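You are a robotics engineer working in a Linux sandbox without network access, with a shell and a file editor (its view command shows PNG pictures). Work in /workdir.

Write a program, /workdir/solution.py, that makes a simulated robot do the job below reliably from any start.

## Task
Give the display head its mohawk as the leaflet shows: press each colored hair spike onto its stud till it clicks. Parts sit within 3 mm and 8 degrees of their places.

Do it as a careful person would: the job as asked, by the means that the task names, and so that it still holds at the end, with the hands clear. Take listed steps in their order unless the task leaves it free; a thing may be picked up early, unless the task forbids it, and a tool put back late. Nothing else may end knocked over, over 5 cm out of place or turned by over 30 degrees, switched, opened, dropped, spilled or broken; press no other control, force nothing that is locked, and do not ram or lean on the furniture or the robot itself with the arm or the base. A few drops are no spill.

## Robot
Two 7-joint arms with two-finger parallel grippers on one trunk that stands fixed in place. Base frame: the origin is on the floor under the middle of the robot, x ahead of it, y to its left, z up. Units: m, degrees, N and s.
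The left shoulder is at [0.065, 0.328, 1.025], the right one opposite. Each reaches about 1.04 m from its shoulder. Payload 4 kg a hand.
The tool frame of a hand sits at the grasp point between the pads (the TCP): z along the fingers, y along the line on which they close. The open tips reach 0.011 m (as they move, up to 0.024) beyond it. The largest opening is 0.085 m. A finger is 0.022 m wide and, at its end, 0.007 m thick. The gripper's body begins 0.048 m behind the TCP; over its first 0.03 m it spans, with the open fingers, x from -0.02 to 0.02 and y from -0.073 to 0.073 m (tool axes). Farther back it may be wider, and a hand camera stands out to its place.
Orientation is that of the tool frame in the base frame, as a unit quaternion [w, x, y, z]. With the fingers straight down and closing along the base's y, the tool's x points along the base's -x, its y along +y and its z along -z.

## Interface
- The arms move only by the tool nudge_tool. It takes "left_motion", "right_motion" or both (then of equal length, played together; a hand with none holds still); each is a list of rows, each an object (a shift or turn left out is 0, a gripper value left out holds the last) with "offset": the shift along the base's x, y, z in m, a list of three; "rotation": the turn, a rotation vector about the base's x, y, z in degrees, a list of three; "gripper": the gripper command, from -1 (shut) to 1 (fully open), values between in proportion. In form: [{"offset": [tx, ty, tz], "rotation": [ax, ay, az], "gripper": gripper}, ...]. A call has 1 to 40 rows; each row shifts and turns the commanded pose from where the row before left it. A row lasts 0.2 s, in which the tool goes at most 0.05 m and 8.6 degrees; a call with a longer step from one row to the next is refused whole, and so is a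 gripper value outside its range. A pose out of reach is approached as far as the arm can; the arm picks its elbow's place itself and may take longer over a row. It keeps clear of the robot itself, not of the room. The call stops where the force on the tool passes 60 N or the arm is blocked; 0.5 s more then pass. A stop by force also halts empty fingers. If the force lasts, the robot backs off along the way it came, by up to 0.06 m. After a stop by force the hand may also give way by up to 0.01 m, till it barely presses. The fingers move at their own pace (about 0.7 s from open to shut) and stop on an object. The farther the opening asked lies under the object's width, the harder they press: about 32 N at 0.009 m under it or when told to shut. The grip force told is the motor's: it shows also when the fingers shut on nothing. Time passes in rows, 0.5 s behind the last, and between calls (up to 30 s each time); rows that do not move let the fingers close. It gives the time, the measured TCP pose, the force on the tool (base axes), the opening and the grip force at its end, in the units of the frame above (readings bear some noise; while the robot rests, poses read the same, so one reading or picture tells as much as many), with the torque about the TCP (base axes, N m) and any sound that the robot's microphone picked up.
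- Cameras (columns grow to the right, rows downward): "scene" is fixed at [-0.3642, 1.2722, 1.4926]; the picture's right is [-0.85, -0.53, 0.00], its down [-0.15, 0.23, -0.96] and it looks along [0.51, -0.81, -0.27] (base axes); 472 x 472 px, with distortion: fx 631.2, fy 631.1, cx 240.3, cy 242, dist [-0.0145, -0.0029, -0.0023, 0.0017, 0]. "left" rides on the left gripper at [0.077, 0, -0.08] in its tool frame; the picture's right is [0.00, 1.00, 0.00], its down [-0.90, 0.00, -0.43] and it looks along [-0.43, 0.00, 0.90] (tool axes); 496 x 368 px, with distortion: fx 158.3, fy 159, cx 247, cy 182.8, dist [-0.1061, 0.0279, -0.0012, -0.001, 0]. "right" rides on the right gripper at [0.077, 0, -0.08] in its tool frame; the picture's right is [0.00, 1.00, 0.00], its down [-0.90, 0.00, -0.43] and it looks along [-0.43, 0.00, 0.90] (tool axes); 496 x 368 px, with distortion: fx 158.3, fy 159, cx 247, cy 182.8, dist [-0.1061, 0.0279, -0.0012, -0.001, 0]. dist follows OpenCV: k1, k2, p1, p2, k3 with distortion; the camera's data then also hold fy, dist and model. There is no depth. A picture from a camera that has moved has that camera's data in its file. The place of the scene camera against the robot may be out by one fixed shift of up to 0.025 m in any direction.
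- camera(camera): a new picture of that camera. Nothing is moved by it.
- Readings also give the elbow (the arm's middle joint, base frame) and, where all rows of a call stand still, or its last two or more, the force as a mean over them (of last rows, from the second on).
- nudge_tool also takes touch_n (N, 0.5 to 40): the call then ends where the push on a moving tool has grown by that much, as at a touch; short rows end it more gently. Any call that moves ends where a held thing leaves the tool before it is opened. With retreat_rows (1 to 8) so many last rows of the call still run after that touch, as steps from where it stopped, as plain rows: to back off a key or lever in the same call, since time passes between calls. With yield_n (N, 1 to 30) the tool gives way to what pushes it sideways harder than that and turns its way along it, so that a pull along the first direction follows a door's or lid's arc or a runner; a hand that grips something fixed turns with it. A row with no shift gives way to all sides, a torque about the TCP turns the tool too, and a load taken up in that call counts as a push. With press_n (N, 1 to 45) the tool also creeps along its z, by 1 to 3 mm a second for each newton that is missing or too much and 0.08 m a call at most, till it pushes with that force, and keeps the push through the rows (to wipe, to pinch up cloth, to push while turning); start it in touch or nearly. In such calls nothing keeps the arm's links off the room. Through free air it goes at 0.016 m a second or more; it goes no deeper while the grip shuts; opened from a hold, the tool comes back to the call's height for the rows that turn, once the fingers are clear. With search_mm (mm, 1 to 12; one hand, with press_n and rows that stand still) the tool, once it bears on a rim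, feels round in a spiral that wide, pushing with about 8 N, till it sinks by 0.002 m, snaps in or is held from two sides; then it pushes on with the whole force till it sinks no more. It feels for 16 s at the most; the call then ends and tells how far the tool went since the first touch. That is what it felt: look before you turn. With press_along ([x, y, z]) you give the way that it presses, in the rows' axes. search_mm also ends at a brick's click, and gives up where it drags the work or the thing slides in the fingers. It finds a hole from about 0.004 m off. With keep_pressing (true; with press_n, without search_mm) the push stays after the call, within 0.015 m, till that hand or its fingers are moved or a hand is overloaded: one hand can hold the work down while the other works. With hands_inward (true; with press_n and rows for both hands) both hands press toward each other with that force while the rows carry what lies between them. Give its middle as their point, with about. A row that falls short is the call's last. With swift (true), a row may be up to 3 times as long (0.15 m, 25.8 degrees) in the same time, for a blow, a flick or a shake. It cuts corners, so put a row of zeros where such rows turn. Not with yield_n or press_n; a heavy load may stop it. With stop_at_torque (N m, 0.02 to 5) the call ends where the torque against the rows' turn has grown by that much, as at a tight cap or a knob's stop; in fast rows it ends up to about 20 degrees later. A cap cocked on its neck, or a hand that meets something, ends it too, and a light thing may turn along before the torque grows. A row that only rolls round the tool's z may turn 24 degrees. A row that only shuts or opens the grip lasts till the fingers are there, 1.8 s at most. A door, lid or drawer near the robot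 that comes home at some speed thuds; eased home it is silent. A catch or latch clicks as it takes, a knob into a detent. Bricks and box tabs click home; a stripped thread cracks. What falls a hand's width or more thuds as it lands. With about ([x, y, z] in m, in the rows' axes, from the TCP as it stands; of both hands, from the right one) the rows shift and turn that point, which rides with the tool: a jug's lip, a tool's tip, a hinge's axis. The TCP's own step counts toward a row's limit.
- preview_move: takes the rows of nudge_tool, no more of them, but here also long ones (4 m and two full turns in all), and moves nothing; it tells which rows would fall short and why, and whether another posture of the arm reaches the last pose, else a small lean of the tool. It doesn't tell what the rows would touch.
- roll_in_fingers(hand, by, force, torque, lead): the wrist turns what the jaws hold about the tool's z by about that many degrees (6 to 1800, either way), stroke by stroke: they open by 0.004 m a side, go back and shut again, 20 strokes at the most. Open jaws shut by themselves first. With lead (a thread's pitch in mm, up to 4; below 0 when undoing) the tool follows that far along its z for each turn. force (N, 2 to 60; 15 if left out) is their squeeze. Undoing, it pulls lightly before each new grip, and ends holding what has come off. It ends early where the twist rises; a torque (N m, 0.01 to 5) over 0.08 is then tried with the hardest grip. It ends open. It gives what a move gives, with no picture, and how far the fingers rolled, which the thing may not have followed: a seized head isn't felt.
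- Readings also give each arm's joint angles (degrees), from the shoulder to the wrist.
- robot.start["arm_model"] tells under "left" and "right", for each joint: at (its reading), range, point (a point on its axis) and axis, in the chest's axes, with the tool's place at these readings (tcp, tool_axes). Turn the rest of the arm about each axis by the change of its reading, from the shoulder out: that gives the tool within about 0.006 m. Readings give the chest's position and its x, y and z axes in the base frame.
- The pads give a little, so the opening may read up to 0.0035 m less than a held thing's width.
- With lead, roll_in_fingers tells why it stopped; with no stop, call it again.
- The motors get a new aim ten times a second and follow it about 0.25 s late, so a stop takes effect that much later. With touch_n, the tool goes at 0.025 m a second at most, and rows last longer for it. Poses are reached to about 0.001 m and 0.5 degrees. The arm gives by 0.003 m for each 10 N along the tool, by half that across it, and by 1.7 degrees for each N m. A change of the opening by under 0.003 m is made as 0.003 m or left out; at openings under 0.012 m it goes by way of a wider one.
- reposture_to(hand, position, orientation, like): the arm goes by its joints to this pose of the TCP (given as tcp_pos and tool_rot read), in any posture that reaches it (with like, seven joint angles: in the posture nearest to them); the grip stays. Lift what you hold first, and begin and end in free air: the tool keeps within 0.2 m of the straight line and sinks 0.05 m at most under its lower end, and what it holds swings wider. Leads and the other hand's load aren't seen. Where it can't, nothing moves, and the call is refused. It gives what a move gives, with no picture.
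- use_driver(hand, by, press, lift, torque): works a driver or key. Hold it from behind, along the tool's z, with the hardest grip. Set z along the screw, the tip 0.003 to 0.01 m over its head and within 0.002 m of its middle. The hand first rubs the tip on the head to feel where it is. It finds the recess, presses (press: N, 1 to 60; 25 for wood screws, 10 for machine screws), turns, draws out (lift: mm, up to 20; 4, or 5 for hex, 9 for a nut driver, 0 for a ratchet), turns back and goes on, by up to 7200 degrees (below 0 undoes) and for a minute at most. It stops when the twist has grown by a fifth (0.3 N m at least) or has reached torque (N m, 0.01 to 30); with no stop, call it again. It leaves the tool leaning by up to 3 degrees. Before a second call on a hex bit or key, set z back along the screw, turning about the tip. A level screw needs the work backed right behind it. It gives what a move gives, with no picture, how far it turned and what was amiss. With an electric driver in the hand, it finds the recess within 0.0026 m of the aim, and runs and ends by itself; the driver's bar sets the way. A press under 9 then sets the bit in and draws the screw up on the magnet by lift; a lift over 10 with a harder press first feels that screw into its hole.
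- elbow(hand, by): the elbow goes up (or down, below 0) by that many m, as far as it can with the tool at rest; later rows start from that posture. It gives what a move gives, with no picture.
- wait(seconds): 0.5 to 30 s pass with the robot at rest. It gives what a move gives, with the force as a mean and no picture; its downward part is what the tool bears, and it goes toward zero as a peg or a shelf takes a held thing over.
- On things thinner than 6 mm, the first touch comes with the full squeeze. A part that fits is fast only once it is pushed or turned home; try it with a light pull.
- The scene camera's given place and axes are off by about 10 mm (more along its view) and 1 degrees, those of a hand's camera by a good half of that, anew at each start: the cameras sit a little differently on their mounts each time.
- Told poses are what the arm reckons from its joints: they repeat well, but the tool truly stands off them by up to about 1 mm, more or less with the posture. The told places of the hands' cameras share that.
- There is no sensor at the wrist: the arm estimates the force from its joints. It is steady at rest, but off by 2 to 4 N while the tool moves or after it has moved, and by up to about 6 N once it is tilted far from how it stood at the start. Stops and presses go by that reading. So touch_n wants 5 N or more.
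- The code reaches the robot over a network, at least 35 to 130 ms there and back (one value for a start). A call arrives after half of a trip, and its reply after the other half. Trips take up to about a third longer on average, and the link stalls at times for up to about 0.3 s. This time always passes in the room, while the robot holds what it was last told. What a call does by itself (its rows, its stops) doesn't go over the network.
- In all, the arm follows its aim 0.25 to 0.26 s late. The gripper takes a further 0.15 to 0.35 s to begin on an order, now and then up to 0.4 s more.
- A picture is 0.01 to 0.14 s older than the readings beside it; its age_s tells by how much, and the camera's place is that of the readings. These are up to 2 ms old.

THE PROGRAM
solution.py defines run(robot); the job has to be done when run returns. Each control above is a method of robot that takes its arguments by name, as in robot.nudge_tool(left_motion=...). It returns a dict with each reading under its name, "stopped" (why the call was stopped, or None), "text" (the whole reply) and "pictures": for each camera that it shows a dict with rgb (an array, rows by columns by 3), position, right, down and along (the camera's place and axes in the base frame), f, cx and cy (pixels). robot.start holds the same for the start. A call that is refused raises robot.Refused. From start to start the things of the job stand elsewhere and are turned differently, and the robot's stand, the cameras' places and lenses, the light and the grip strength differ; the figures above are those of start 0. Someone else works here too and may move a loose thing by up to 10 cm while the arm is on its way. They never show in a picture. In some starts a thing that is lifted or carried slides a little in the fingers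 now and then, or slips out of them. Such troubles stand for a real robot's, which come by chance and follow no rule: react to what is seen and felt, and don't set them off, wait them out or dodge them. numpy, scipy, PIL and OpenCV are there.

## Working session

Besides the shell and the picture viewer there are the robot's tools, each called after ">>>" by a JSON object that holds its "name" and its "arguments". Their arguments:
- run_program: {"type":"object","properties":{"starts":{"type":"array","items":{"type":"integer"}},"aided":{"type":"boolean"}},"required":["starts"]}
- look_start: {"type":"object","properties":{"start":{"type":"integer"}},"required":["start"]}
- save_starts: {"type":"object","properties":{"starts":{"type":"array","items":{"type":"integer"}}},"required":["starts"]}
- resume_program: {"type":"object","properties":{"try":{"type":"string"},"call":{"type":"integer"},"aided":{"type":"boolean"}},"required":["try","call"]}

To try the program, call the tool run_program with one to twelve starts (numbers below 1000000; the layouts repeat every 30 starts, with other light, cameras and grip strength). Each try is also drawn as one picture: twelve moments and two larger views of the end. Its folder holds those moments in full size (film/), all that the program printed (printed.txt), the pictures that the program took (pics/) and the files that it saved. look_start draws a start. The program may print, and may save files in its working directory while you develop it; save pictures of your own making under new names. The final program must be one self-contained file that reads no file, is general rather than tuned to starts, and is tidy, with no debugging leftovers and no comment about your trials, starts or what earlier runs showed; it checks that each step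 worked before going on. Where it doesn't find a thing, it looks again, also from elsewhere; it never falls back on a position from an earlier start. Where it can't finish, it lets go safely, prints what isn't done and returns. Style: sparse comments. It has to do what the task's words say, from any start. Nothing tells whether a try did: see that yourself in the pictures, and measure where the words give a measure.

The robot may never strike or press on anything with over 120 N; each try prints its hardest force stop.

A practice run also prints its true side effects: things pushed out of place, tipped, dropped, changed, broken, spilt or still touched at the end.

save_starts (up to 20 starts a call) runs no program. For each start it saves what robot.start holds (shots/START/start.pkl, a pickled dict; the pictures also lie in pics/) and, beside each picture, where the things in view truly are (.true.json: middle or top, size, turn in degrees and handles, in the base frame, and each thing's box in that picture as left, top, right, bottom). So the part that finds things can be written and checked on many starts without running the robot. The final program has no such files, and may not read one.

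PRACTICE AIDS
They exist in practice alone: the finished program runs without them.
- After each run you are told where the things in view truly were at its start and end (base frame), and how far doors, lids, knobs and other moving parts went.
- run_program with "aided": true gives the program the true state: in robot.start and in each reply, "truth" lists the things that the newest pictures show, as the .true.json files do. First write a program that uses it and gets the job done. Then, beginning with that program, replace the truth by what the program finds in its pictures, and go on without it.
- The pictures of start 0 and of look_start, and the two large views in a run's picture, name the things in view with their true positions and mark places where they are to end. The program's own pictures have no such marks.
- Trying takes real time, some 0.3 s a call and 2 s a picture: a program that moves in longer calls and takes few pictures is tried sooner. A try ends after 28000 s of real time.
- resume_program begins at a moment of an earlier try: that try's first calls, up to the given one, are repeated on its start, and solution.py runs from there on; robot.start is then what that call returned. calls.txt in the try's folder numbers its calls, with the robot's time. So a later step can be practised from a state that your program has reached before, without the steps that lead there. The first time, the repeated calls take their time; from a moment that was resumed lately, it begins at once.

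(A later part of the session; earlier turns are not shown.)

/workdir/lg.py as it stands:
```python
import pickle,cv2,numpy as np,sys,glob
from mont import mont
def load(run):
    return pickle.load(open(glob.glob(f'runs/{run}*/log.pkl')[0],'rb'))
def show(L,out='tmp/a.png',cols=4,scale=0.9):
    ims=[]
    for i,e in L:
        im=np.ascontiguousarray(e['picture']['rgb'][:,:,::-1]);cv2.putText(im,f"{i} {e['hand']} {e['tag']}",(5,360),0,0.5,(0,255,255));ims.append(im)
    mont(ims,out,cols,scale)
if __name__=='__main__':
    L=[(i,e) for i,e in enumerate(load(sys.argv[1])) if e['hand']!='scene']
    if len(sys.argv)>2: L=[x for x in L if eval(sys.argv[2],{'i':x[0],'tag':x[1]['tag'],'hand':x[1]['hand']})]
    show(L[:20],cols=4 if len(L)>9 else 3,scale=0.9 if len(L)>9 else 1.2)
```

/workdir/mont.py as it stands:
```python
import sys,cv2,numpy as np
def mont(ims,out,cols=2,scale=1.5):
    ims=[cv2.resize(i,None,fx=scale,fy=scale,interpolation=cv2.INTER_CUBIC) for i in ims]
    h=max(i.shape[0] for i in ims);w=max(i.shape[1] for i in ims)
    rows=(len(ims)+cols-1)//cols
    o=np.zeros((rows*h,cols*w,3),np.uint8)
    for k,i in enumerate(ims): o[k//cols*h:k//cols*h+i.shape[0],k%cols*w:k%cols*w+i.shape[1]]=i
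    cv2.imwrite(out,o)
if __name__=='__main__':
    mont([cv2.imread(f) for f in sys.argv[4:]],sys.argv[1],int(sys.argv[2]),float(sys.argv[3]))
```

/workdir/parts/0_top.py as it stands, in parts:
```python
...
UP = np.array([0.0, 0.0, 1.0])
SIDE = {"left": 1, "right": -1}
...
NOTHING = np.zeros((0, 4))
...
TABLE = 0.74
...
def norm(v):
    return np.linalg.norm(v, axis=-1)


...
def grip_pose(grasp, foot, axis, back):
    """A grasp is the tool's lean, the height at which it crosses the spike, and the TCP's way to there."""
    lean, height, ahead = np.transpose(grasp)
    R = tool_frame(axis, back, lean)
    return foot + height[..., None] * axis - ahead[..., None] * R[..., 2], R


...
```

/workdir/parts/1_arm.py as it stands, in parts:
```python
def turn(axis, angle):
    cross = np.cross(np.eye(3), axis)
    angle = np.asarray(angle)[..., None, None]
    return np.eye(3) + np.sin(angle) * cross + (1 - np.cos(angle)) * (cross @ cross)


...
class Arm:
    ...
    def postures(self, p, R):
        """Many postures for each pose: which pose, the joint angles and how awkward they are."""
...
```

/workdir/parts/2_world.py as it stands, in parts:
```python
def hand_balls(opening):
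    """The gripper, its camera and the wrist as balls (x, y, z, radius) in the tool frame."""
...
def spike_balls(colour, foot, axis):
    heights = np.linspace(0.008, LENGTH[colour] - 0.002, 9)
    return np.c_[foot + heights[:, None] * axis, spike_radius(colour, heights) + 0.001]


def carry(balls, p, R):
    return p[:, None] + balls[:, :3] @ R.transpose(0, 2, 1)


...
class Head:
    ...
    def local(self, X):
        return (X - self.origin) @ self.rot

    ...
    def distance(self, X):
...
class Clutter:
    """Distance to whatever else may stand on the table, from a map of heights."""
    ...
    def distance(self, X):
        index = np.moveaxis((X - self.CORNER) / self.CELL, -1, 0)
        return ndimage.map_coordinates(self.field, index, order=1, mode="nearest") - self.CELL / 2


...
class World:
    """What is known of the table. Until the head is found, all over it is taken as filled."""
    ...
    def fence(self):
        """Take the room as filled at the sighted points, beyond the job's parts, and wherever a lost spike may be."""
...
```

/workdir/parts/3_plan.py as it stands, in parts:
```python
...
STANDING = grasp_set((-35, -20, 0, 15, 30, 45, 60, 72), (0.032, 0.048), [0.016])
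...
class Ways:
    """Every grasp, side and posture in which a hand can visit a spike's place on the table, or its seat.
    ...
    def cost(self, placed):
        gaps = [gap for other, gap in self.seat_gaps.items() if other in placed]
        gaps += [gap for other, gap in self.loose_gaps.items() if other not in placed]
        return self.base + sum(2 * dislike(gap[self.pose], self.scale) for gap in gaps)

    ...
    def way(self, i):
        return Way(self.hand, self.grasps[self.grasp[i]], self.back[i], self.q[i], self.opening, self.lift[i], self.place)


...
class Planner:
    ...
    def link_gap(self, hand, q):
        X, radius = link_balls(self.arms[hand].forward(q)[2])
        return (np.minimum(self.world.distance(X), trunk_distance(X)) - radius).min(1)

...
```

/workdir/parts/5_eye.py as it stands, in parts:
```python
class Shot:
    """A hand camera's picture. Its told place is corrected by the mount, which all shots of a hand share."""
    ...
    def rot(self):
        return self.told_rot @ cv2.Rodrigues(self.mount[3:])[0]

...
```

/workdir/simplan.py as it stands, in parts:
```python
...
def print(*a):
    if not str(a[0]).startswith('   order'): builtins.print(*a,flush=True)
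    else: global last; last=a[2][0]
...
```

>>> {"name": "run_program", "arguments": {"starts": [2,26,28,9,19,7], "aided": true}}

```text
start 2: the program ran to its end; ended at 752 s after 410 calls; force stops 0; side effects: none; picture: runs/016_start2/film.png
truly, at the start (base frame, m): display head middle [0.658, 0.12, 0.849], turned -76.0 degrees; purple hair spike middle [0.731, -0.024, 0.775], turned -95.0 degrees; green hair spike middle [0.546, 0.228, 0.781], turned -67.0 degrees; red hair spike middle [0.721, -0.104, 0.786], turned -106.0 degrees; yellow hair spike middle [0.648, 0.279, 0.788], turned -53.0 degrees; blue hair spike middle [0.548, 0.291, 0.786], turned -62.0 degrees; pink hair spike middle [0.651, -0.046, 0.781], turned -73.0 degrees; orange hair spike middle [0.624, 0.343, 0.775], turned -73.0 degrees; filter cap middle [0.545, 0.582, 0.901], turned -76.0 degrees
truly, at the end (base frame, m): display head middle [0.659, 0.121, 0.849], turned -77.0 degrees; purple hair spike middle [0.637, 0.22, 0.95], turned -41.0 degrees; green hair spike middle [0.642, 0.195, 0.98], turned 12.0 degrees; red hair spike middle [0.65, 0.161, 1.002], turned -105.0 degrees; yellow hair spike middle [0.659, 0.121, 1.011], turned 7.0 degrees; blue hair spike middle [0.668, 0.081, 1.002], turned -41.0 degrees; pink hair spike middle [0.676, 0.047, 0.98], turned -146.0 degrees; orange hair spike middle [0.682, 0.023, 0.95], turned -41.0 degrees; filter cap middle [0.545, 0.582, 0.901], turned -76.0 degrees; cordless hairdryer middle [0.604, 0.596, 0.825], turned -76.0 degrees; scrap tray middle [0.532, 0.759, 0.754], turned -76.0 degrees; cracked fan middle [0.612, 0.433, 0.75], turned -76.0 degrees
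Done.

start 26: the program ran to its end; ended at 829 s after 436 calls; force stops 0; side effects: none; picture: runs/016_start26/film.png
truly, at the start (base frame, m): display head middle [0.639, -0.138, 0.849], turned -100.0 degrees; purple hair spike middle [0.701, -0.314, 0.775], turned -69.0 degrees; green hair spike middle [0.686, 0.075, 0.781], turned -93.0 degrees; red hair spike middle [0.48, -0.273, 0.786], turned -84.0 degrees; yellow hair spike middle [0.774, -0.102, 0.788], turned -77.0 degrees; blue hair spike middle [0.538, -0.013, 0.786], turned -130.0 degrees; pink hair spike middle [0.586, -0.299, 0.781], turned -80.0 degrees; orange hair spike middle [0.765, 0.074, 0.775], turned -100.0 degrees; filter cap middle [0.724, 0.329, 0.901], turned -100.0 degrees
truly, at the end (base frame, m): display head middle [0.639, -0.138, 0.849], turned -100.0 degrees; purple hair spike middle [0.657, -0.039, 0.95], turned -46.0 degrees; green hair spike middle [0.653, -0.064, 0.98], turned -57.0 degrees; red hair spike middle [0.646, -0.098, 1.002], turned -95.0 degrees; yellow hair spike middle [0.639, -0.138, 1.011], turned -27.0 degrees; blue hair spike middle [0.632, -0.179, 1.002], turned -49.0 degrees; pink hair spike middle [0.626, -0.213, 0.98], turned 136.0 degrees; orange hair spike middle [0.621, -0.237, 0.95], turned 175.0 degrees
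Setback: the head is not quite where expected
Done.

start 28: the program ran to its end; ended at 830 s after 440 calls; force stops 0; side effects: none; picture: runs/016_start28/film.png
truly, at the start (base frame, m): display head middle [0.657, -0.15, 0.849], turned -98.0 degrees; purple hair spike middle [0.653, -0.31, 0.775], turned -105.0 degrees; green hair spike middle [0.714, -0.003, 0.781], turned -123.0 degrees; red hair spike middle [0.682, -0.386, 0.786], turned -107.0 degrees; yellow hair spike middle [0.616, 0.052, 0.788], turned -133.0 degrees; blue hair spike middle [0.659, 0.022, 0.786], turned -85.0 degrees; pink hair spike middle [0.594, -0.347, 0.781], turned -73.0 degrees; orange hair spike middle [0.68, 0.112, 0.775], turned -70.0 degrees; filter cap middle [0.723, 0.32, 0.901], turned -98.0 degrees
truly, at the end (base frame, m): display head middle [0.659, -0.149, 0.849], turned -100.0 degrees; purple hair spike middle [0.676, -0.05, 0.95], turned -111.0 degrees; green hair spike middle [0.672, -0.074, 0.98], turned -160.0 degrees; red hair spike middle [0.666, -0.109, 1.002], turned -110.0 degrees; yellow hair spike middle [0.659, -0.149, 1.011], turned -54.0 degrees; blue hair spike middle [0.653, -0.19, 1.002], turned -14.0 degrees; pink hair spike middle [0.647, -0.224, 0.98], turned -69.0 degrees; orange hair spike middle [0.643, -0.249, 0.95], turned -158.0 degrees
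Done.

start 9: the program ran to its end; ended at 800 s after 441 calls; force stops 0; side effects: none; picture: runs/016_start9/film.png
truly, at the start (base frame, m): display head middle [0.664, 0.081, 0.849], turned -80.0 degrees; purple hair spike middle [0.74, -0.077, 0.775], turned -83.0 degrees; green hair spike middle [0.727, 0.232, 0.781], turned -83.0 degrees; red hair spike middle [0.681, -0.075, 0.786], turned -59.0 degrees; yellow hair spike middle [0.633, 0.237, 0.788], turned -73.0 degrees; blue hair spike middle [0.555, 0.243, 0.786], turned -93.0 degrees; pink hair spike middle [0.59, -0.071, 0.781], turned -76.0 degrees; orange hair spike middle [0.635, 0.289, 0.775], turned -106.0 degrees; filter cap middle [0.586, 0.55, 0.901], turned -80.0 degrees
truly, at the end (base frame, m): display head middle [0.663, 0.081, 0.849], turned -80.0 degrees; purple hair spike middle [0.647, 0.181, 0.95], turned -107.0 degrees; green hair spike middle [0.651, 0.156, 0.98], turned -85.0 degrees; red hair spike middle [0.656, 0.122, 1.002], turned -68.0 degrees; yellow hair spike middle [0.663, 0.081, 1.011], turned -12.0 degrees; blue hair spike middle [0.67, 0.041, 1.002], turned -82.0 degrees; pink hair spike middle [0.676, 0.007, 0.98], turned -98.0 degrees; orange hair spike middle [0.68, -0.018, 0.95], turned -89.0 degrees; filter cap middle [0.586, 0.55, 0.901], turned -80.0 degrees; cordless hairdryer middle [0.646, 0.56, 0.825], turned -80.0 degrees; scrap tray middle [0.585, 0.727, 0.754], turned -80.0 degrees
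Done.

start 19: the program ran to its end; ended at 2919 s after 1472 calls; force stops 0; side effects: none; picture: runs/016_start19/film.png
truly, at the start (base frame, m): display head middle [0.662, -0.155, 0.849], turned -100.0 degrees; purple hair spike middle [0.566, -0.292, 0.775], turned -135.0 degrees; green hair spike middle [0.574, 0.095, 0.781], turned -71.0 degrees; red hair spike middle [0.77, -0.271, 0.786], turned -99.0 degrees; yellow hair spike middle [0.788, -0.002, 0.788], turned -115.0 degrees; blue hair spike middle [0.547, -0.056, 0.786], turned -135.0 degrees; pink hair spike middle [0.529, -0.2, 0.781], turned -64.0 degrees; orange hair spike middle [0.813, -0.067, 0.775], turned -74.0 degrees
truly, at the end (base frame, m): display head middle [0.675, -0.068, 0.849], turned -98.0 degrees; purple hair spike middle [0.689, 0.032, 0.95], turned -42.0 degrees; green hair spike middle [0.686, 0.007, 0.98], turned -89.0 degrees; red hair spike middle [0.681, -0.027, 1.002], turned -92.0 degrees; yellow hair spike middle [0.675, -0.068, 1.011], turned -26.0 degrees; blue hair spike middle [0.67, -0.109, 1.002], turned -5.0 degrees; pink hair spike middle [0.665, -0.143, 0.98], turned -82.0 degrees; orange hair spike middle [0.813, -0.067, 0.775], turned -74.0 degrees
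Setback: the head is not quite where expected
Setback: not where expected: orange
Setback: no way to take orange
Setback: no way to take orange
Setback: no way to take orange
Setback: no way to take orange
Setback: no way to take orange
Setback: no way to take orange
Setback: no way to take orange
Setback: no way to take orange
Setback: no way to take orange
Setback: no way to take orange
Setback: no way to take orange
Setback: no way to take orange
Setback: no way to take orange
Not done: orange

start 7: the program ran to its end; ended at 796 s after 417 calls; force stops 0; side effects: none; picture: runs/016_start7/film.png
truly, at the start (base frame, m): display head middle [0.665, 0.114, 0.849], turned -77.0 degrees; purple hair spike middle [0.764, -0.009, 0.775], turned -95.0 degrees; green hair spike middle [0.517, 0.325, 0.781], turned -114.0 degrees; red hair spike middle [0.786, -0.079, 0.786], turned -64.0 degrees; yellow hair spike middle [0.551, 0.282, 0.788], turned -80.0 degrees; blue hair spike middle [0.541, 0.176, 0.786], turned -78.0 degrees; pink hair spike middle [0.545, 0.072, 0.781], turned -116.0 degrees; orange hair spike middle [0.686, 0.339, 0.775], turned -115.0 degrees; filter cap middle [0.559, 0.576, 0.901], turned -77.0 degrees; cordless hairdryer middle [0.618, 0.59, 0.825], turned -77.0 degrees
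truly, at the end (base frame, m): display head middle [0.665, 0.114, 0.849], turned -77.0 degrees; purple hair spike middle [0.642, 0.212, 0.95], turned -128.0 degrees; green hair spike middle [0.648, 0.187, 0.98], turned -130.0 degrees; red hair spike middle [0.656, 0.154, 1.002], turned -66.0 degrees; yellow hair spike middle [0.665, 0.114, 1.011], turned -80.0 degrees; blue hair spike middle [0.674, 0.073, 1.002], turned -139.0 degrees; pink hair spike middle [0.682, 0.04, 0.98], turned 160.0 degrees; orange hair spike middle [0.688, 0.015, 0.95], turned -146.0 degrees; filter cap middle [0.559, 0.576, 0.901], turned -77.0 degrees; cordless hairdryer middle [0.618, 0.59, 0.825], turned -77.0 degrees; scrap tray middle [0.548, 0.753, 0.754], turned -77.0 degrees
Setback: the head is not quite where expected
Done.
```

```bash
cd /workdir; cat runs/016_start19/debug.txt | cut -c1-170 | head -150
```

```text
   T MOVED display head [13. 87.  0.] 0 69.0 survey
   calibrated left 1792 [ 7.6 -1.9  3.9  3.1  4.6  0.9]
   calibrated right 1798 [ 2.7 -0.7 -0.9 -6.1 -3.1  6.6]
   order ('purple', 'green', 'red') [1.57, 1.5, 1.34]
266.3 fetch purple left [35. 38. 12.] [-0.9  0.5 -0. ] 0.04 [ 54.  53.  -0.  61.  17.  33. -28.]
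   refine [-1.2 -1.3 -0. ] 1.0 32 0.99
   refine [-1.2 -1.4 -0. ] 1.0 76 1.0
   refine [-1.  -1.4 -0. ] 0.93 139 1.0
   T in hand [ 0.8  0.1 -0. ] tilt 1 0.5
   in hand [-2.8  1.5  2.2] [-1.8 -3.8 -1.3] 0.8 0.0224
291.3 mount purple left [35. 38. 12.] [-0.6 -0.5  0.6] 0.028 [ 15.  30.  -0.  86. -28.  42. -49.]
   T in hand [ 0.7 -0.1  0.2] tilt 51 51.0
   in hand [-0.1  0.3  1.1] [0.7 0.2 0.5] 0.83 0.0224
   cap [-0.1 -0.1  0. ] 0.83 48
   T in hand [ 0.6 -0.  -0. ] tilt 51 51.8
   in hand [0.4 0.  0.2] [ 0.6 -0.   0.4] 0.91 0.0224
   cap [-0.3  0.2  0. ] 0.78 63
      down pos [-0.4 -0.4  1.2] F [-4.1  0.4  8.2] 22.4
      press pos [-0.7 -0.3  1. ] F [-2.6  0.5 11.1] 22.4
      press pos [-0.6 -0.2  0.8] F [-4.8  0.3 16.2] 22.4
       309.9 nudge_tool ['heard: snap']
      press pos [-0.9 -0.2 -0.5] F [-2.2  0.4 18.5] 22.4
      relaxed pos [-0.5 -0.1 -0.4] F [-2.   1.3  4. ] 22.4
   order ('green', 'red') [1.5, 1.33]
330.0 fetch green left [45. 46. 12.] [-0.8 -0.6 -0. ] 0.04 [  48.   39.    0.   98.   61.   53. -122.]
   refine [-0.9 -1.3 -0. ] 1.0 32 1.0
   refine [-1.  -1.5 -0. ] 1.0 76 1.0
   refine [-0.9 -1.5 -0. ] 0.87 137 0.92
   T in hand [-0.1 -0.2  0.1] tilt 0 0.1
   in hand [-1.2  0.4  2.1] [-0.1  0.  -0.1] 0.64 0.0212
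349.6 mount green left [45. 46. 12.] [-0.6 -0.6  0.4] 0.028 [ 34.  30.  -0.  76.  18.  52. -93.]
   T in hand [-0.4 -0.4  0.3] tilt 34 34.0
   in hand [-0.8  0.3  0.7] [-0.  -0.3 -0. ] 1.0 0.0212
   cap [  2.8 -12.    0. ] 0.52 60
Setback: the head is not quite where expected
   T in hand [ 0.  -0.4  0.5] tilt 7 6.9
361.4 mount green left [45. 46. 12.] [-0.9 -0.3  0.2] 0.028 [  -6.   30.  -51.  100.   68.   29. -110.]
   T in hand [ 0.1 -0.6  0.3] tilt 34 33.9
   in hand [-1.   0.1  1.6] [0.  0.3 0. ] 0.71 0.0212
   cap [ 3.6 -6.6 -0. ] 0.63 63
   T in hand [ 0.3 -0.1  0. ] tilt 34 34.1
   in hand [-0.2  0.1  1. ] [0.1 0.2 0.1] 0.76 0.0212
   cap [-0.4  0.2  0. ] 0.96 67
      down pos [ 0.1 -0.   1. ] F [-2.2  0.4  7.7] 21.2
      press pos [-0.2  0.1  0.8] F [-1.3 -0.3 12.4] 21.2
      press pos [-0.3 -0.   0.8] F [-2.  -0.3 16.9] 21.2
      press pos [-0.1  0.2  0.5] F [-3.  -0.3 20.8] 21.2
       378.7 nudge_tool ['heard: snap']
      press pos [-0.8 -0.2 -0.4] F [-3.8  0.6 23.8] 21.2
      relaxed pos [-0.3 -0.1 -0.2] F [0.3 0.3 2. ] 21.2
   order ('red',) [1.33]
409.5 fetch red right [45. 30. 12.] [-0.8 -0.6 -0. ] 0.04 [ 13.  48.  34.  90. -92.  47. 106.]
   refine [ 0.5 -0.6 -0. ] 1.0 34 1.0
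   refine [ 0.4 -0.7 -0. ] 1.0 80 1.0
   refine [ 0.6 -0.8 -0. ] 1.0 150 1.0
   T in hand [-0.6 -0.2 -0.7] tilt 1 0.5
   in hand [0.5 0.9 2.4] [-0.7  1.6 -0.7] 0.91 0.0224
442.9 mount red right [45. 30. 12.] [-0.2 -0.9  0.3] 0.028 [ 19.  33.  -0.  70. -24.  59.  63.]
   T in hand [-1.3 -0.6  1.7] tilt 18 16.7
Setback: not where expected: orange
451.6 mount red right [45. 30. 12.] [-0.6 -0.7  0.2] 0.028 [30. 25. -0. 86.  4. 36. 13.]
   T in hand [-2.8  0.6  2.5] tilt 18 17.1
   in hand [-2.3  1.6  2.1] [-1.1 -0.7 -1.1] 0.9 0.022
   cap [-1.2  0.4 -0. ] 0.97 70
   T in hand [-3.3  0.3  2.8] tilt 16 15.2
   in hand [-2.3  1.1  2.8] [-0.6 -0.4 -0.6] 0.93 0.022
   cap [ 0.   0.6 -0. ] 0.94 86
      down pos [-1.1  0.6 12.2] F [-3.5 -1.6 16.1] 22.0
       472.7 nudge_tool ['the right tool went since the first touch: [0.0019, -0.006, -0.0065]', 'stopped in row 3 (right hand): it sank and bears again, or is held from 
      search pos [ 1.7 -2.9  4.6] F [-1.1  0.7  8.4] 22.0
      press pos [ 1.6 -2.8  4.4] F [-2.  -0.5  5.5] 22.0
      press pos [ 1.5 -3.1  4. ] F [-0.5 -0.4  9.6] 22.0
      press pos [ 1.2 -3.2  3.7] F [-0.2 -0.5 13.3] 22.0
      press pos [ 1.2 -3.4  3.5] F [-1.4 -1.2 16.3] 22.0
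      press pos [ 0.6 -3.4  3.2] F [-0.5 -1.  20.4] 22.0
       479.6 nudge_tool ['heard: snap']
      press pos [ 0.9 -2.1  1.9] F [ 0.5  1.5 22.2] 22.0
      relaxed pos [ 1.4 -1.8  2.6] F [-0.8  0.9  3.5] 22.0
   order ('yellow', 'blue', 'pink', 'orange') [4.0, 1.53, 1.2, 10.6]
552.7 fetch yellow left [45. 46. 12.] [-0.3  0.9 -0. ] 0.031 [  4.  63.  -0.  47. -49.  64.  94.]
   refine [-1.4  0.3 -0. ] 1.0 49 1.0
   refine [-1.3  0.3  0. ] 1.0 106 1.0
   refine [-1.2  0.4  0. ] 0.98 171 1.0
   T in hand [ 0.3 -0.4  0. ] tilt 0 0.4
   in hand [-0.8  0.6  0.9] [-0.   0.1 -0. ] 1.0 0.0216
587.7 mount yellow left [45. 46. 12.] [-0.9 -0.3  0. ] 0.028 [ 53.  36.  -0.  70.  47.  61. -84.]
   T in hand [ 0.7  0.2 -0.2] tilt 0 0.0
   in hand [-0.4  0.4  1. ] [-0.  -0.3 -0. ] 1.0 0.0216
   cap [ 0.1 -0.1  0. ] 0.98 82
   T in hand [ 1.  -0.3 -0.1] tilt 0 0.0
   in hand [-0.2  0.3  0.7] [ 0.2 -0.2  0.2] 1.0 0.0216
   cap [ 0.1 -0.1  0. ] 1.0 92
      down pos [0.  0.1 0.7] F [0.1 0.9 4.8] 21.6
      press pos [0.  0.2 0.5] F [-0.5  0.7  8.9] 21.6
      press pos [0.1 0.3 0.4] F [-1.   1.  13.1] 21.6
      press pos [-0.2  0.4  0.3] F [-0.4  0.1 17. ] 21.6
       613.2 nudge_tool ['heard: snap']
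      press pos [-0.1 -0.2 -0.7] F [-1.7  0.4 21.1] 21.6
      relaxed pos [ 0.4 -0.3 -0.6] F [0.8 0.1 0.4] 21.6
   order ('blue', 'pink', 'orange') [1.53, 1.2, 10.59]
645.1 fetch blue right [35. 30. 12.] [-0.6  0.8 -0. ] 0.04 [  48.   48.    0.   73.   35.   73. -121.]
   refine [-0.3 -0.8 -0. ] 1.0 33 1.0
   refine [-0.5 -1.1 -0. ] 1.0 80 1.0
   refine [-0.5 -1.2 -0. ] 1.0 150 1.0
   T in hand [-0.3 -0.2  0.1] tilt 0 0.2
   in hand [-1.  -0.3 -0.2] [ 0.5 -1.8  0.3] 1.0 0.022
665.7 mount blue right [35. 30. 12.] [-0.2 -0.9 -0.3] 0.028 [ -3.  31.   0.  90. -60.  62. 106.]
   T in hand [-0.6 -0.5 -0.5] tilt 17 17.1
   in hand [-0.2  0.3  0.6] [ 0.  -0.8  0. ] 1.0 0.022
   cap [-0.5  0.2 -0. ] 0.9 93
   T in hand [-0.3  0.1 -0.3] tilt 17 17.6
   in hand [ 0.1  0.5 -0.1] [ 0.  -0.8  0. ] 1.0 0.022
   cap [-0.1 -0.  -0. ] 0.93 122
      down pos [ 0.3 -0.4  1.4] F [-0.8 -0.7  9. ] 22.0
      press pos [ 0.3 -0.6  1.3] F [-1.6 -1.1 13.4] 22.0
      press pos [ 0.3 -0.6  1.2] F [-2.3 -1.4 18.8] 22.0
       694.3 nudge_tool ['heard: snap']
      press pos [ 0.2 -0.7  0.1] F [-1.4 -1.2 22.7] 22.0
      relaxed pos [ 0.3 -0.5  0.2] F [-0.1  0.5  3.6] 22.0
   order ('pink', 'orange') [1.2, 10.6]
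721.4 fetch pink right [35. 30. 12.] [ 0.2 -1.   0. ] 0.04 [ -7.  37.   0.  97. -41.  60. 124.]
   refine [-0.4 -0.1 -0. ] 1.0 33 1.0
   refine [-0.4  0.1 -0. ] 1.0 78 1.0
   refine [-0.2 -0.  -0. ] 0.97 145 1.0
   T in hand [-1.2  0.6 -0.1] tilt 0 0.3
   in hand [-1.6  0.5  0.3] [-0.2 -1.2 -0.2] 0.98 0.0227
755.2 mount pink right [35. 30. 12.] [-0.2 -0.8 -0.6] 0.028 [-13.  39.   0.  97. -76.  74. 128.]
   T in hand [-1.1  0.4 -0.4] tilt 34 34.1
   in hand [-1.2  0.5  0.2] [-0.3 -0.7 -0.2] 0.95 0.0227
   cap [-0.8  0.3 -0. ] 0.95 93
   T in hand [-0.8  0.1 -0.3] tilt 35 34.4
   in hand [-0.6  0.6  0.2] [-0.2 -0.3 -0.2] 1.0 0.0227
   cap [-0.3  0.6 -0. ] 0.98 122
      down pos [ 0.6 -0.4  1.5] F [0.2 0.5 9.9] 22.7
       770.0 nudge_tool ['heard: snap']
      press pos [ 0.8 -0.5  0.3] F [-1.1 -0.3 15.9] 22.7
      relaxed pos [ 0.9 -0.5  0.3] F [0.8 1.7 4.7] 22.7
   order ('orange',) [10.6]
Setback: no way to take orange
   calibrated left 1973 [ 7.3 -1.5  2.1  3.2  4.5  1.6]
   calibrated right 3795 [ 2.6 -0.5 -2.8 -6.8 -2.9  6.1]
   order ('orange',) [10.59]
Setback: no way to take orange
   calibrated left 4777 [ 7.4 -1.6  2.6  3.2  4.4  1.6]
   calibrated right 4265 [ 2.7 -0.4 -0.8 -5.8 -3.4  8.2]
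   order ('orange',) [10.59]
Setback: no way to take orange
   calibrated left 4291 [ 7.4 -1.6  2.6  3.1  4.6  1.7]
   no view right (-35, 50, 0.33, -60)
   calibrated right 3823 [ 2.6 -0.4 -0.2 -5.3 -3.1  8.2]
```

```bash
cd /workdir; python lg.py 016_start19 "i in (3,5,10,12,17,18,19,22,23,24,25,26,60,61,62,63,64,65,66,67)"
```

```text
(no output)
```

View /workdir/tmp/a.png

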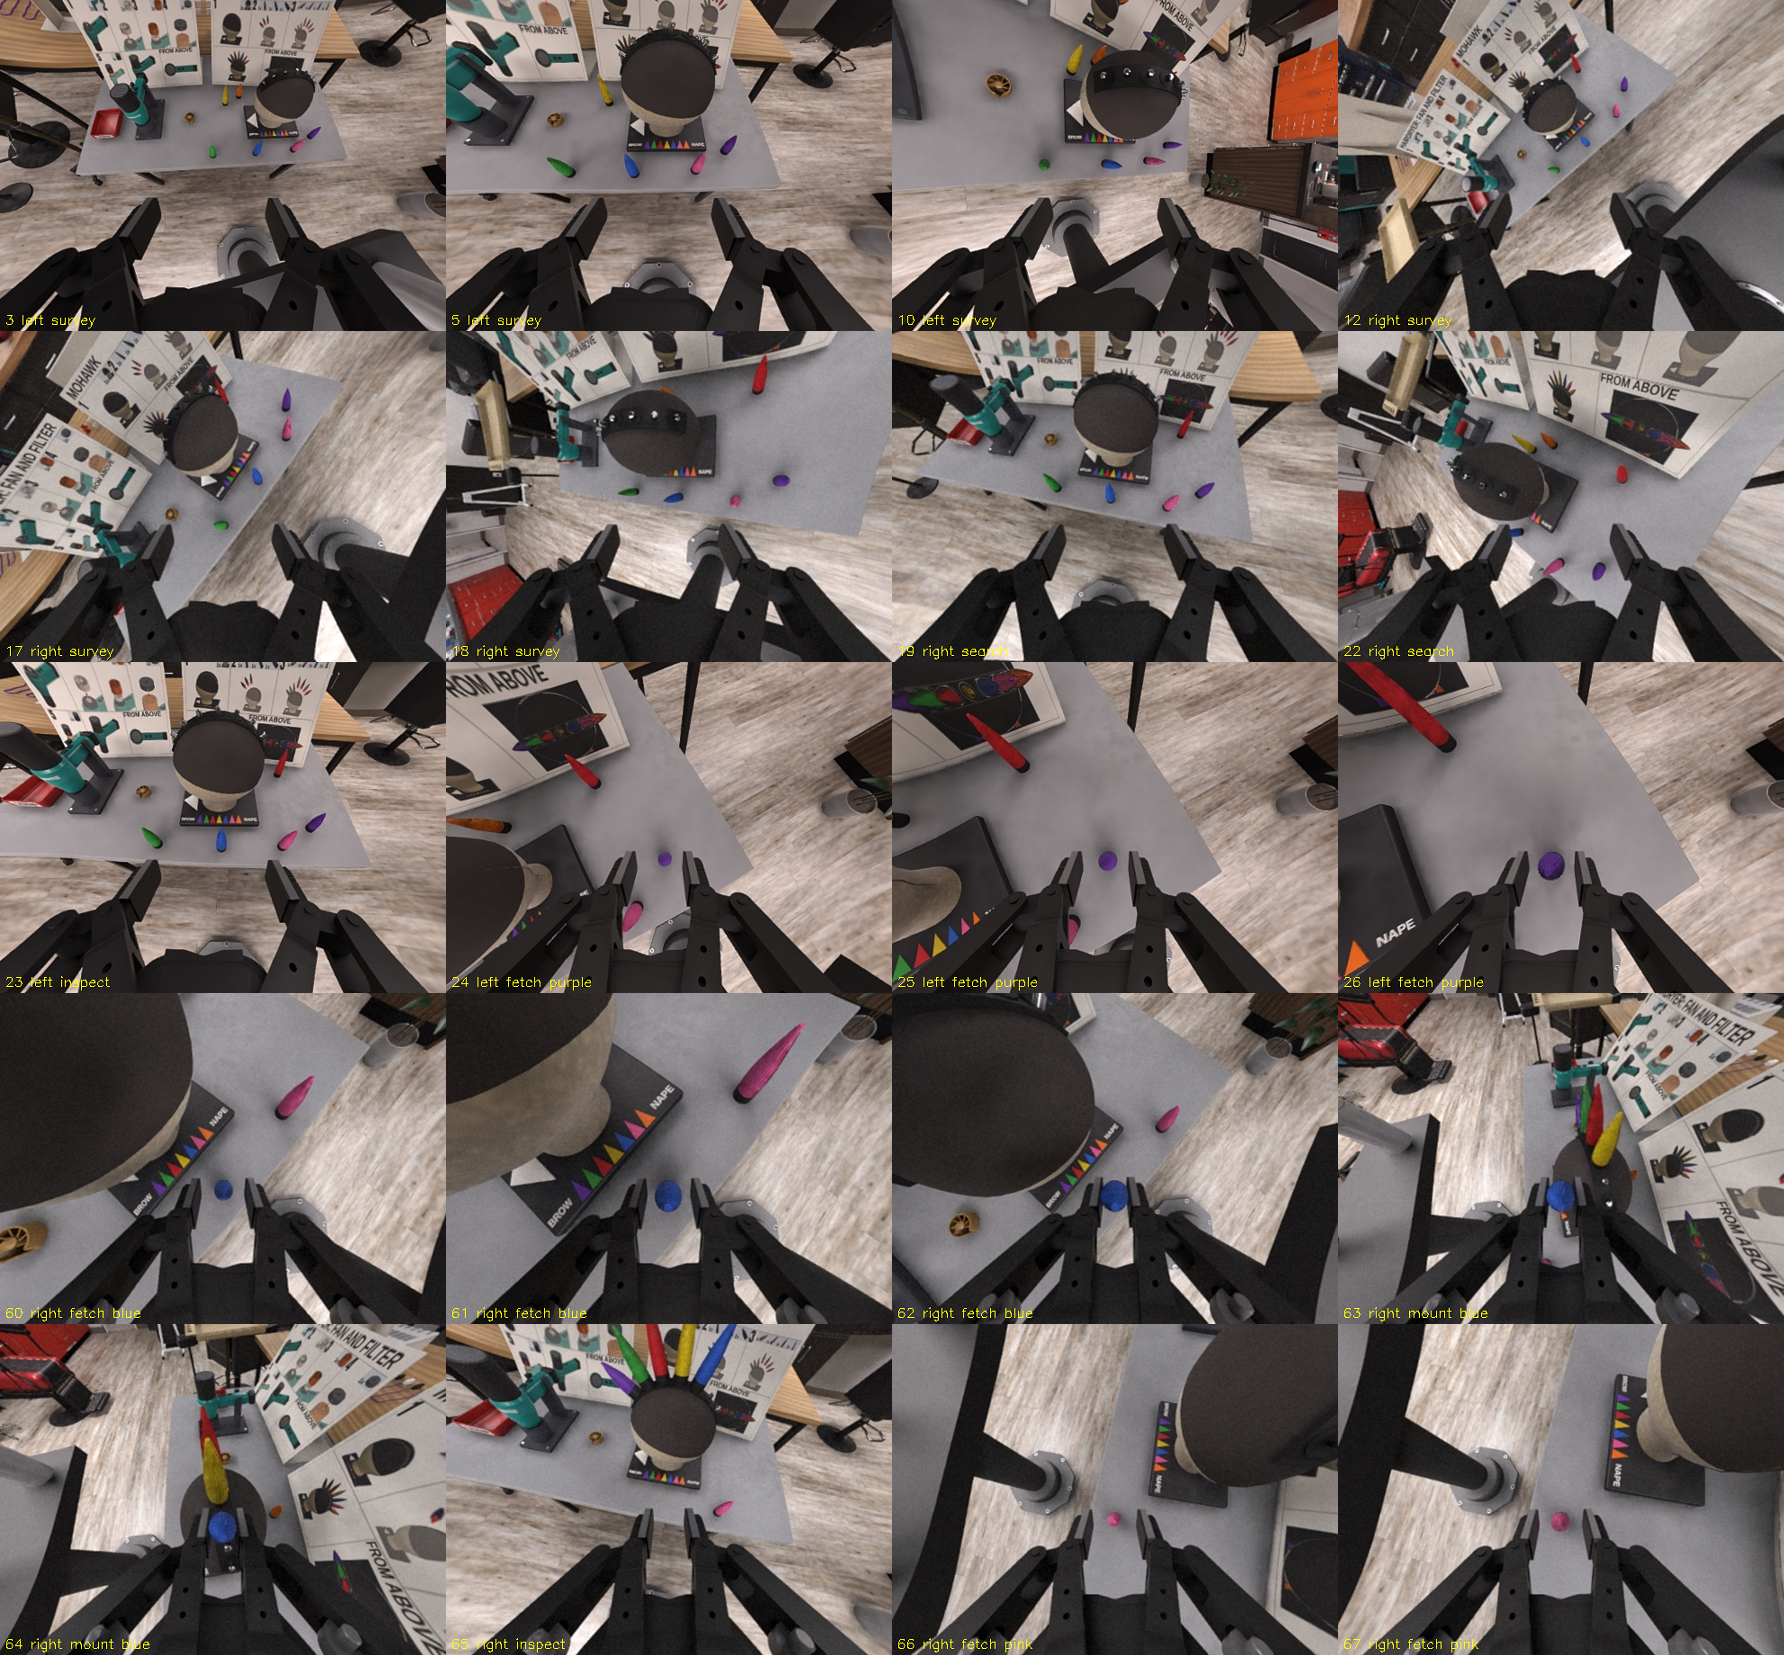

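```bash
cd /workdir; cat > bel.py <<'E'
import glob,pickle,time,sys,os,builtins
exec(''.join(open(f).read() for f in sorted(glob.glob('parts/[0-8]_*.py'))))
from mont import mont
np.set_printoptions(precision=2,suppress=True,linewidth=200)
def log(run): return [e for e in pickle.load(open(glob.glob(f'runs/{run}/log.pkl')[0],'rb')) if e['hand']!='scene']
def world_of(e):
    b=e['belief'];w=World();w.head=b['head'] is not None and Head(b['head']) or None
    w.loose,w.placed,w.lost,w.sights,w.workspace=dict(b['loose']),set(b['placed']),set(b['lost']),b['sights'],b['workspace']
    return w
def start_of(run): return pickle.load(open(f'shots/{int(run.split("start")[1])%30}/start.pkl','rb'))
def tool(e):
    h,st=e['hand'],e['state'];return np.array(st[h+'_tcp_pos']),Rot.from_quat(np.roll(st[h+'_tool_rot'],-1)).as_matrix()
def shot_of(e,mounts=None):
    h=e['hand'];p,R=tool(e);b=hand_balls(min(e['state'][h+'_grip_width'],.085))+[0,0,0,.0015];b=b[b[:,2]>-.09]
    s=Shot(e['picture'],h,(mounts or e['belief']['mounts'])[h],np.c_[p+b[:,:3]@R.T,b[:,3]]);s.e=e;return s
def load_balls(e):
    l=e['belief']['load']
    if not l or l[0]!=e['hand']: return NOTHING
    p,R=tool(e);return spike_balls(l[1],p+R@l[3],R@l[4])
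def truths(L):
    T={};out=[]
    for e in L: T={**T,**{t['name']:t for t in e['truth'] or []}};out.append(T)
    return out
def true_head(T): t=T['display head'];return Head([*t['centre'][:2],.74,np.radians(t['yaw']+90)])
def big(s,k=3,gamma=0.7):
    return cv2.resize((255*(s.rgb[:,:,::-1]/255.)**gamma).astype(np.uint8),None,fx=k,fy=k,interpolation=cv2.INTER_CUBIC)
def dots(im,uv,k=3,col=(0,0,255),r=1):
    for a in np.reshape(uv,(-1,2)):
        if abs(a).max()<2000: cv2.circle(im,tuple(np.round((a+.5)*k-.5).astype(int)),r,col,-1)
def crop(im,c,n):
    x,y=np.clip(np.round(c).astype(int),n,np.array(im.shape[1::-1])-n);return im[y-n:y+n,x-n:x+n].copy()
E
cat > t16.py <<'E'
from bel import *
run='016_start19';L=log(run);e=L[65];w=world_of(e);T=truths(L)[-1];w.loose.pop('pink');w.fence();P=Planner(start_of(run),w)
t=T['mohawk leaflet'];print(t,w.head.local(np.array(t['centre'])),w.head.local(w.loose['orange'][0]))
S=w.head.local(w.sights);k=(abs(S[:,1])<.3)&(S[:,0]>0);print(len(S),k.sum());S=S[k];print(np.polyfit(S[:,2],S[:,0],1),S[np.argsort(S[:,0]-.5*S[:,2])[:8]]*1000)
def test(name):
  for hand in SIDE:
    for tight in (0,1):
        W=Ways(P,hand,'orange',STANDING,w.loose['orange'],tight);c=W.cost(w.placed);ok=np.isfinite(c)
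        print(name,hand,tight,len(c),ok.sum(),ok.any() and (W.way(c.argmin()).grasp,W.way(c.argmin()).back@w.head.rot,c.min()))
test('fence')
H=np.zeros(Clutter.SHAPE[:2]);w.clutter=Clutter(H);test('none')
cells=Clutter.cells()
for point in w.sights:
    near = norm(cells[..., :2] - point[:2]) < 0.015;H[near] = np.maximum(H[near], point[2] - TABLE)
w.clutter=Clutter(H);test('sights')
E
python t16.py
```

```text
{'name': 'mohawk leaflet', 'centre': [0.945, -0.199, 0.873], 'size': [0.42, 0.193, 0.265], 'yaw': -105.0, 'tilt': 0, 'foot_top_z': [0.74, 1.005]} [ 0.28 -0.09  0.13] [0.14 0.02 0.  ]
1091 991
[0.71 0.17] [[ 21.37 225.67  17.93]
 [ 21.37 225.67  17.93]
 [ 28.1  229.23  29.4 ]
 [ 22.24 225.9   16.76]
 [ 32.74 223.28  21.59]
 [ 32.74 223.28  21.59]
 [ 33.3  223.89  21.48]
 [ 33.53 223.53  20.73]]
fence left 0 0 0 False
fence left 1 0 0 False
fence right 0 0 0 False
fence right 1 0 0 False
none left 0 0 0 False
none left 1 40 0 False
none right 0 0 0 False
none right 1 67 0 False
sights left 0 0 0 False
sights left 1 14 0 False
sights right 0 0 0 False
sights right 1 54 0 False
```

```bash
cd /workdir; cat > t17.py <<'E'
from bel import *
run='016_start19';L=log(run);e=L[65];w=world_of(e);T=truths(L)[-1];w.loose.pop('pink');w.fence();P=Planner(start_of(run),w)
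cells=Clutter.cells();H=np.zeros(Clutter.SHAPE[:2])
for point in w.sights:
    near = norm(cells[..., :2] - point[:2]) < 0.015;H[near] = np.maximum(H[near], point[2] - TABLE)
fence=w.clutter;sights=Clutter(H)
foot,axis=w.loose.pop('orange');print(P.arms['left'].upper,P.arms['left'].fore,P.arms['left'].hand)
for name,cl in(('sights',sights),('fence',fence)):
 w.clutter=cl
 for hand in SIDE:
  arm=P.arms[hand];print(name,hand)
  for lean in (15,30,45,55,65,72,80):
    backs=turn(UP,np.radians(np.arange(0,360,10)))@w.head.rot[:,0];g=np.tile([lean,0.045,.016],(36,1));p,R=grip_pose(g,foot,axis,backs)
    B=hand_balls(.031);room=(w.distance(carry(B,p,R))-B[:,3]).min(1)
    which,q,c=arm.postures(p,R);lg=P.link_gap(hand,q) if len(q) else q
    print('  ',lean,[(i*10,round(room[i]*1000),round(lg[which==i].max()*1000)) for i in range(36) if room[i]>-0.005 and (which==i).any()])
E
python t17.py
```

```text
0.42076989183849944 0.3143234007667026 0.3095001782913478
sights left
   15 []
   30 []
   45 []
   55 []
   65 [(110, 1, 8)]
   72 []
   80 []
sights right
   15 []
   30 []
   45 [(270, -5, 12)]
   55 [(270, 1, 10)]
   65 [(270, 8, 4)]
   72 [(260, -1, 12), (270, 14, -1)]
   80 [(260, 0, 6)]
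fence left
   15 []
   30 []
   45 []
   55 []
   65 []
   72 []
   80 []
fence right
   15 []
   30 []
   45 [(270, -5, 12)]
   55 [(270, -3, 10)]
   65 []
   72 [(260, -1, 12)]
   80 []
```

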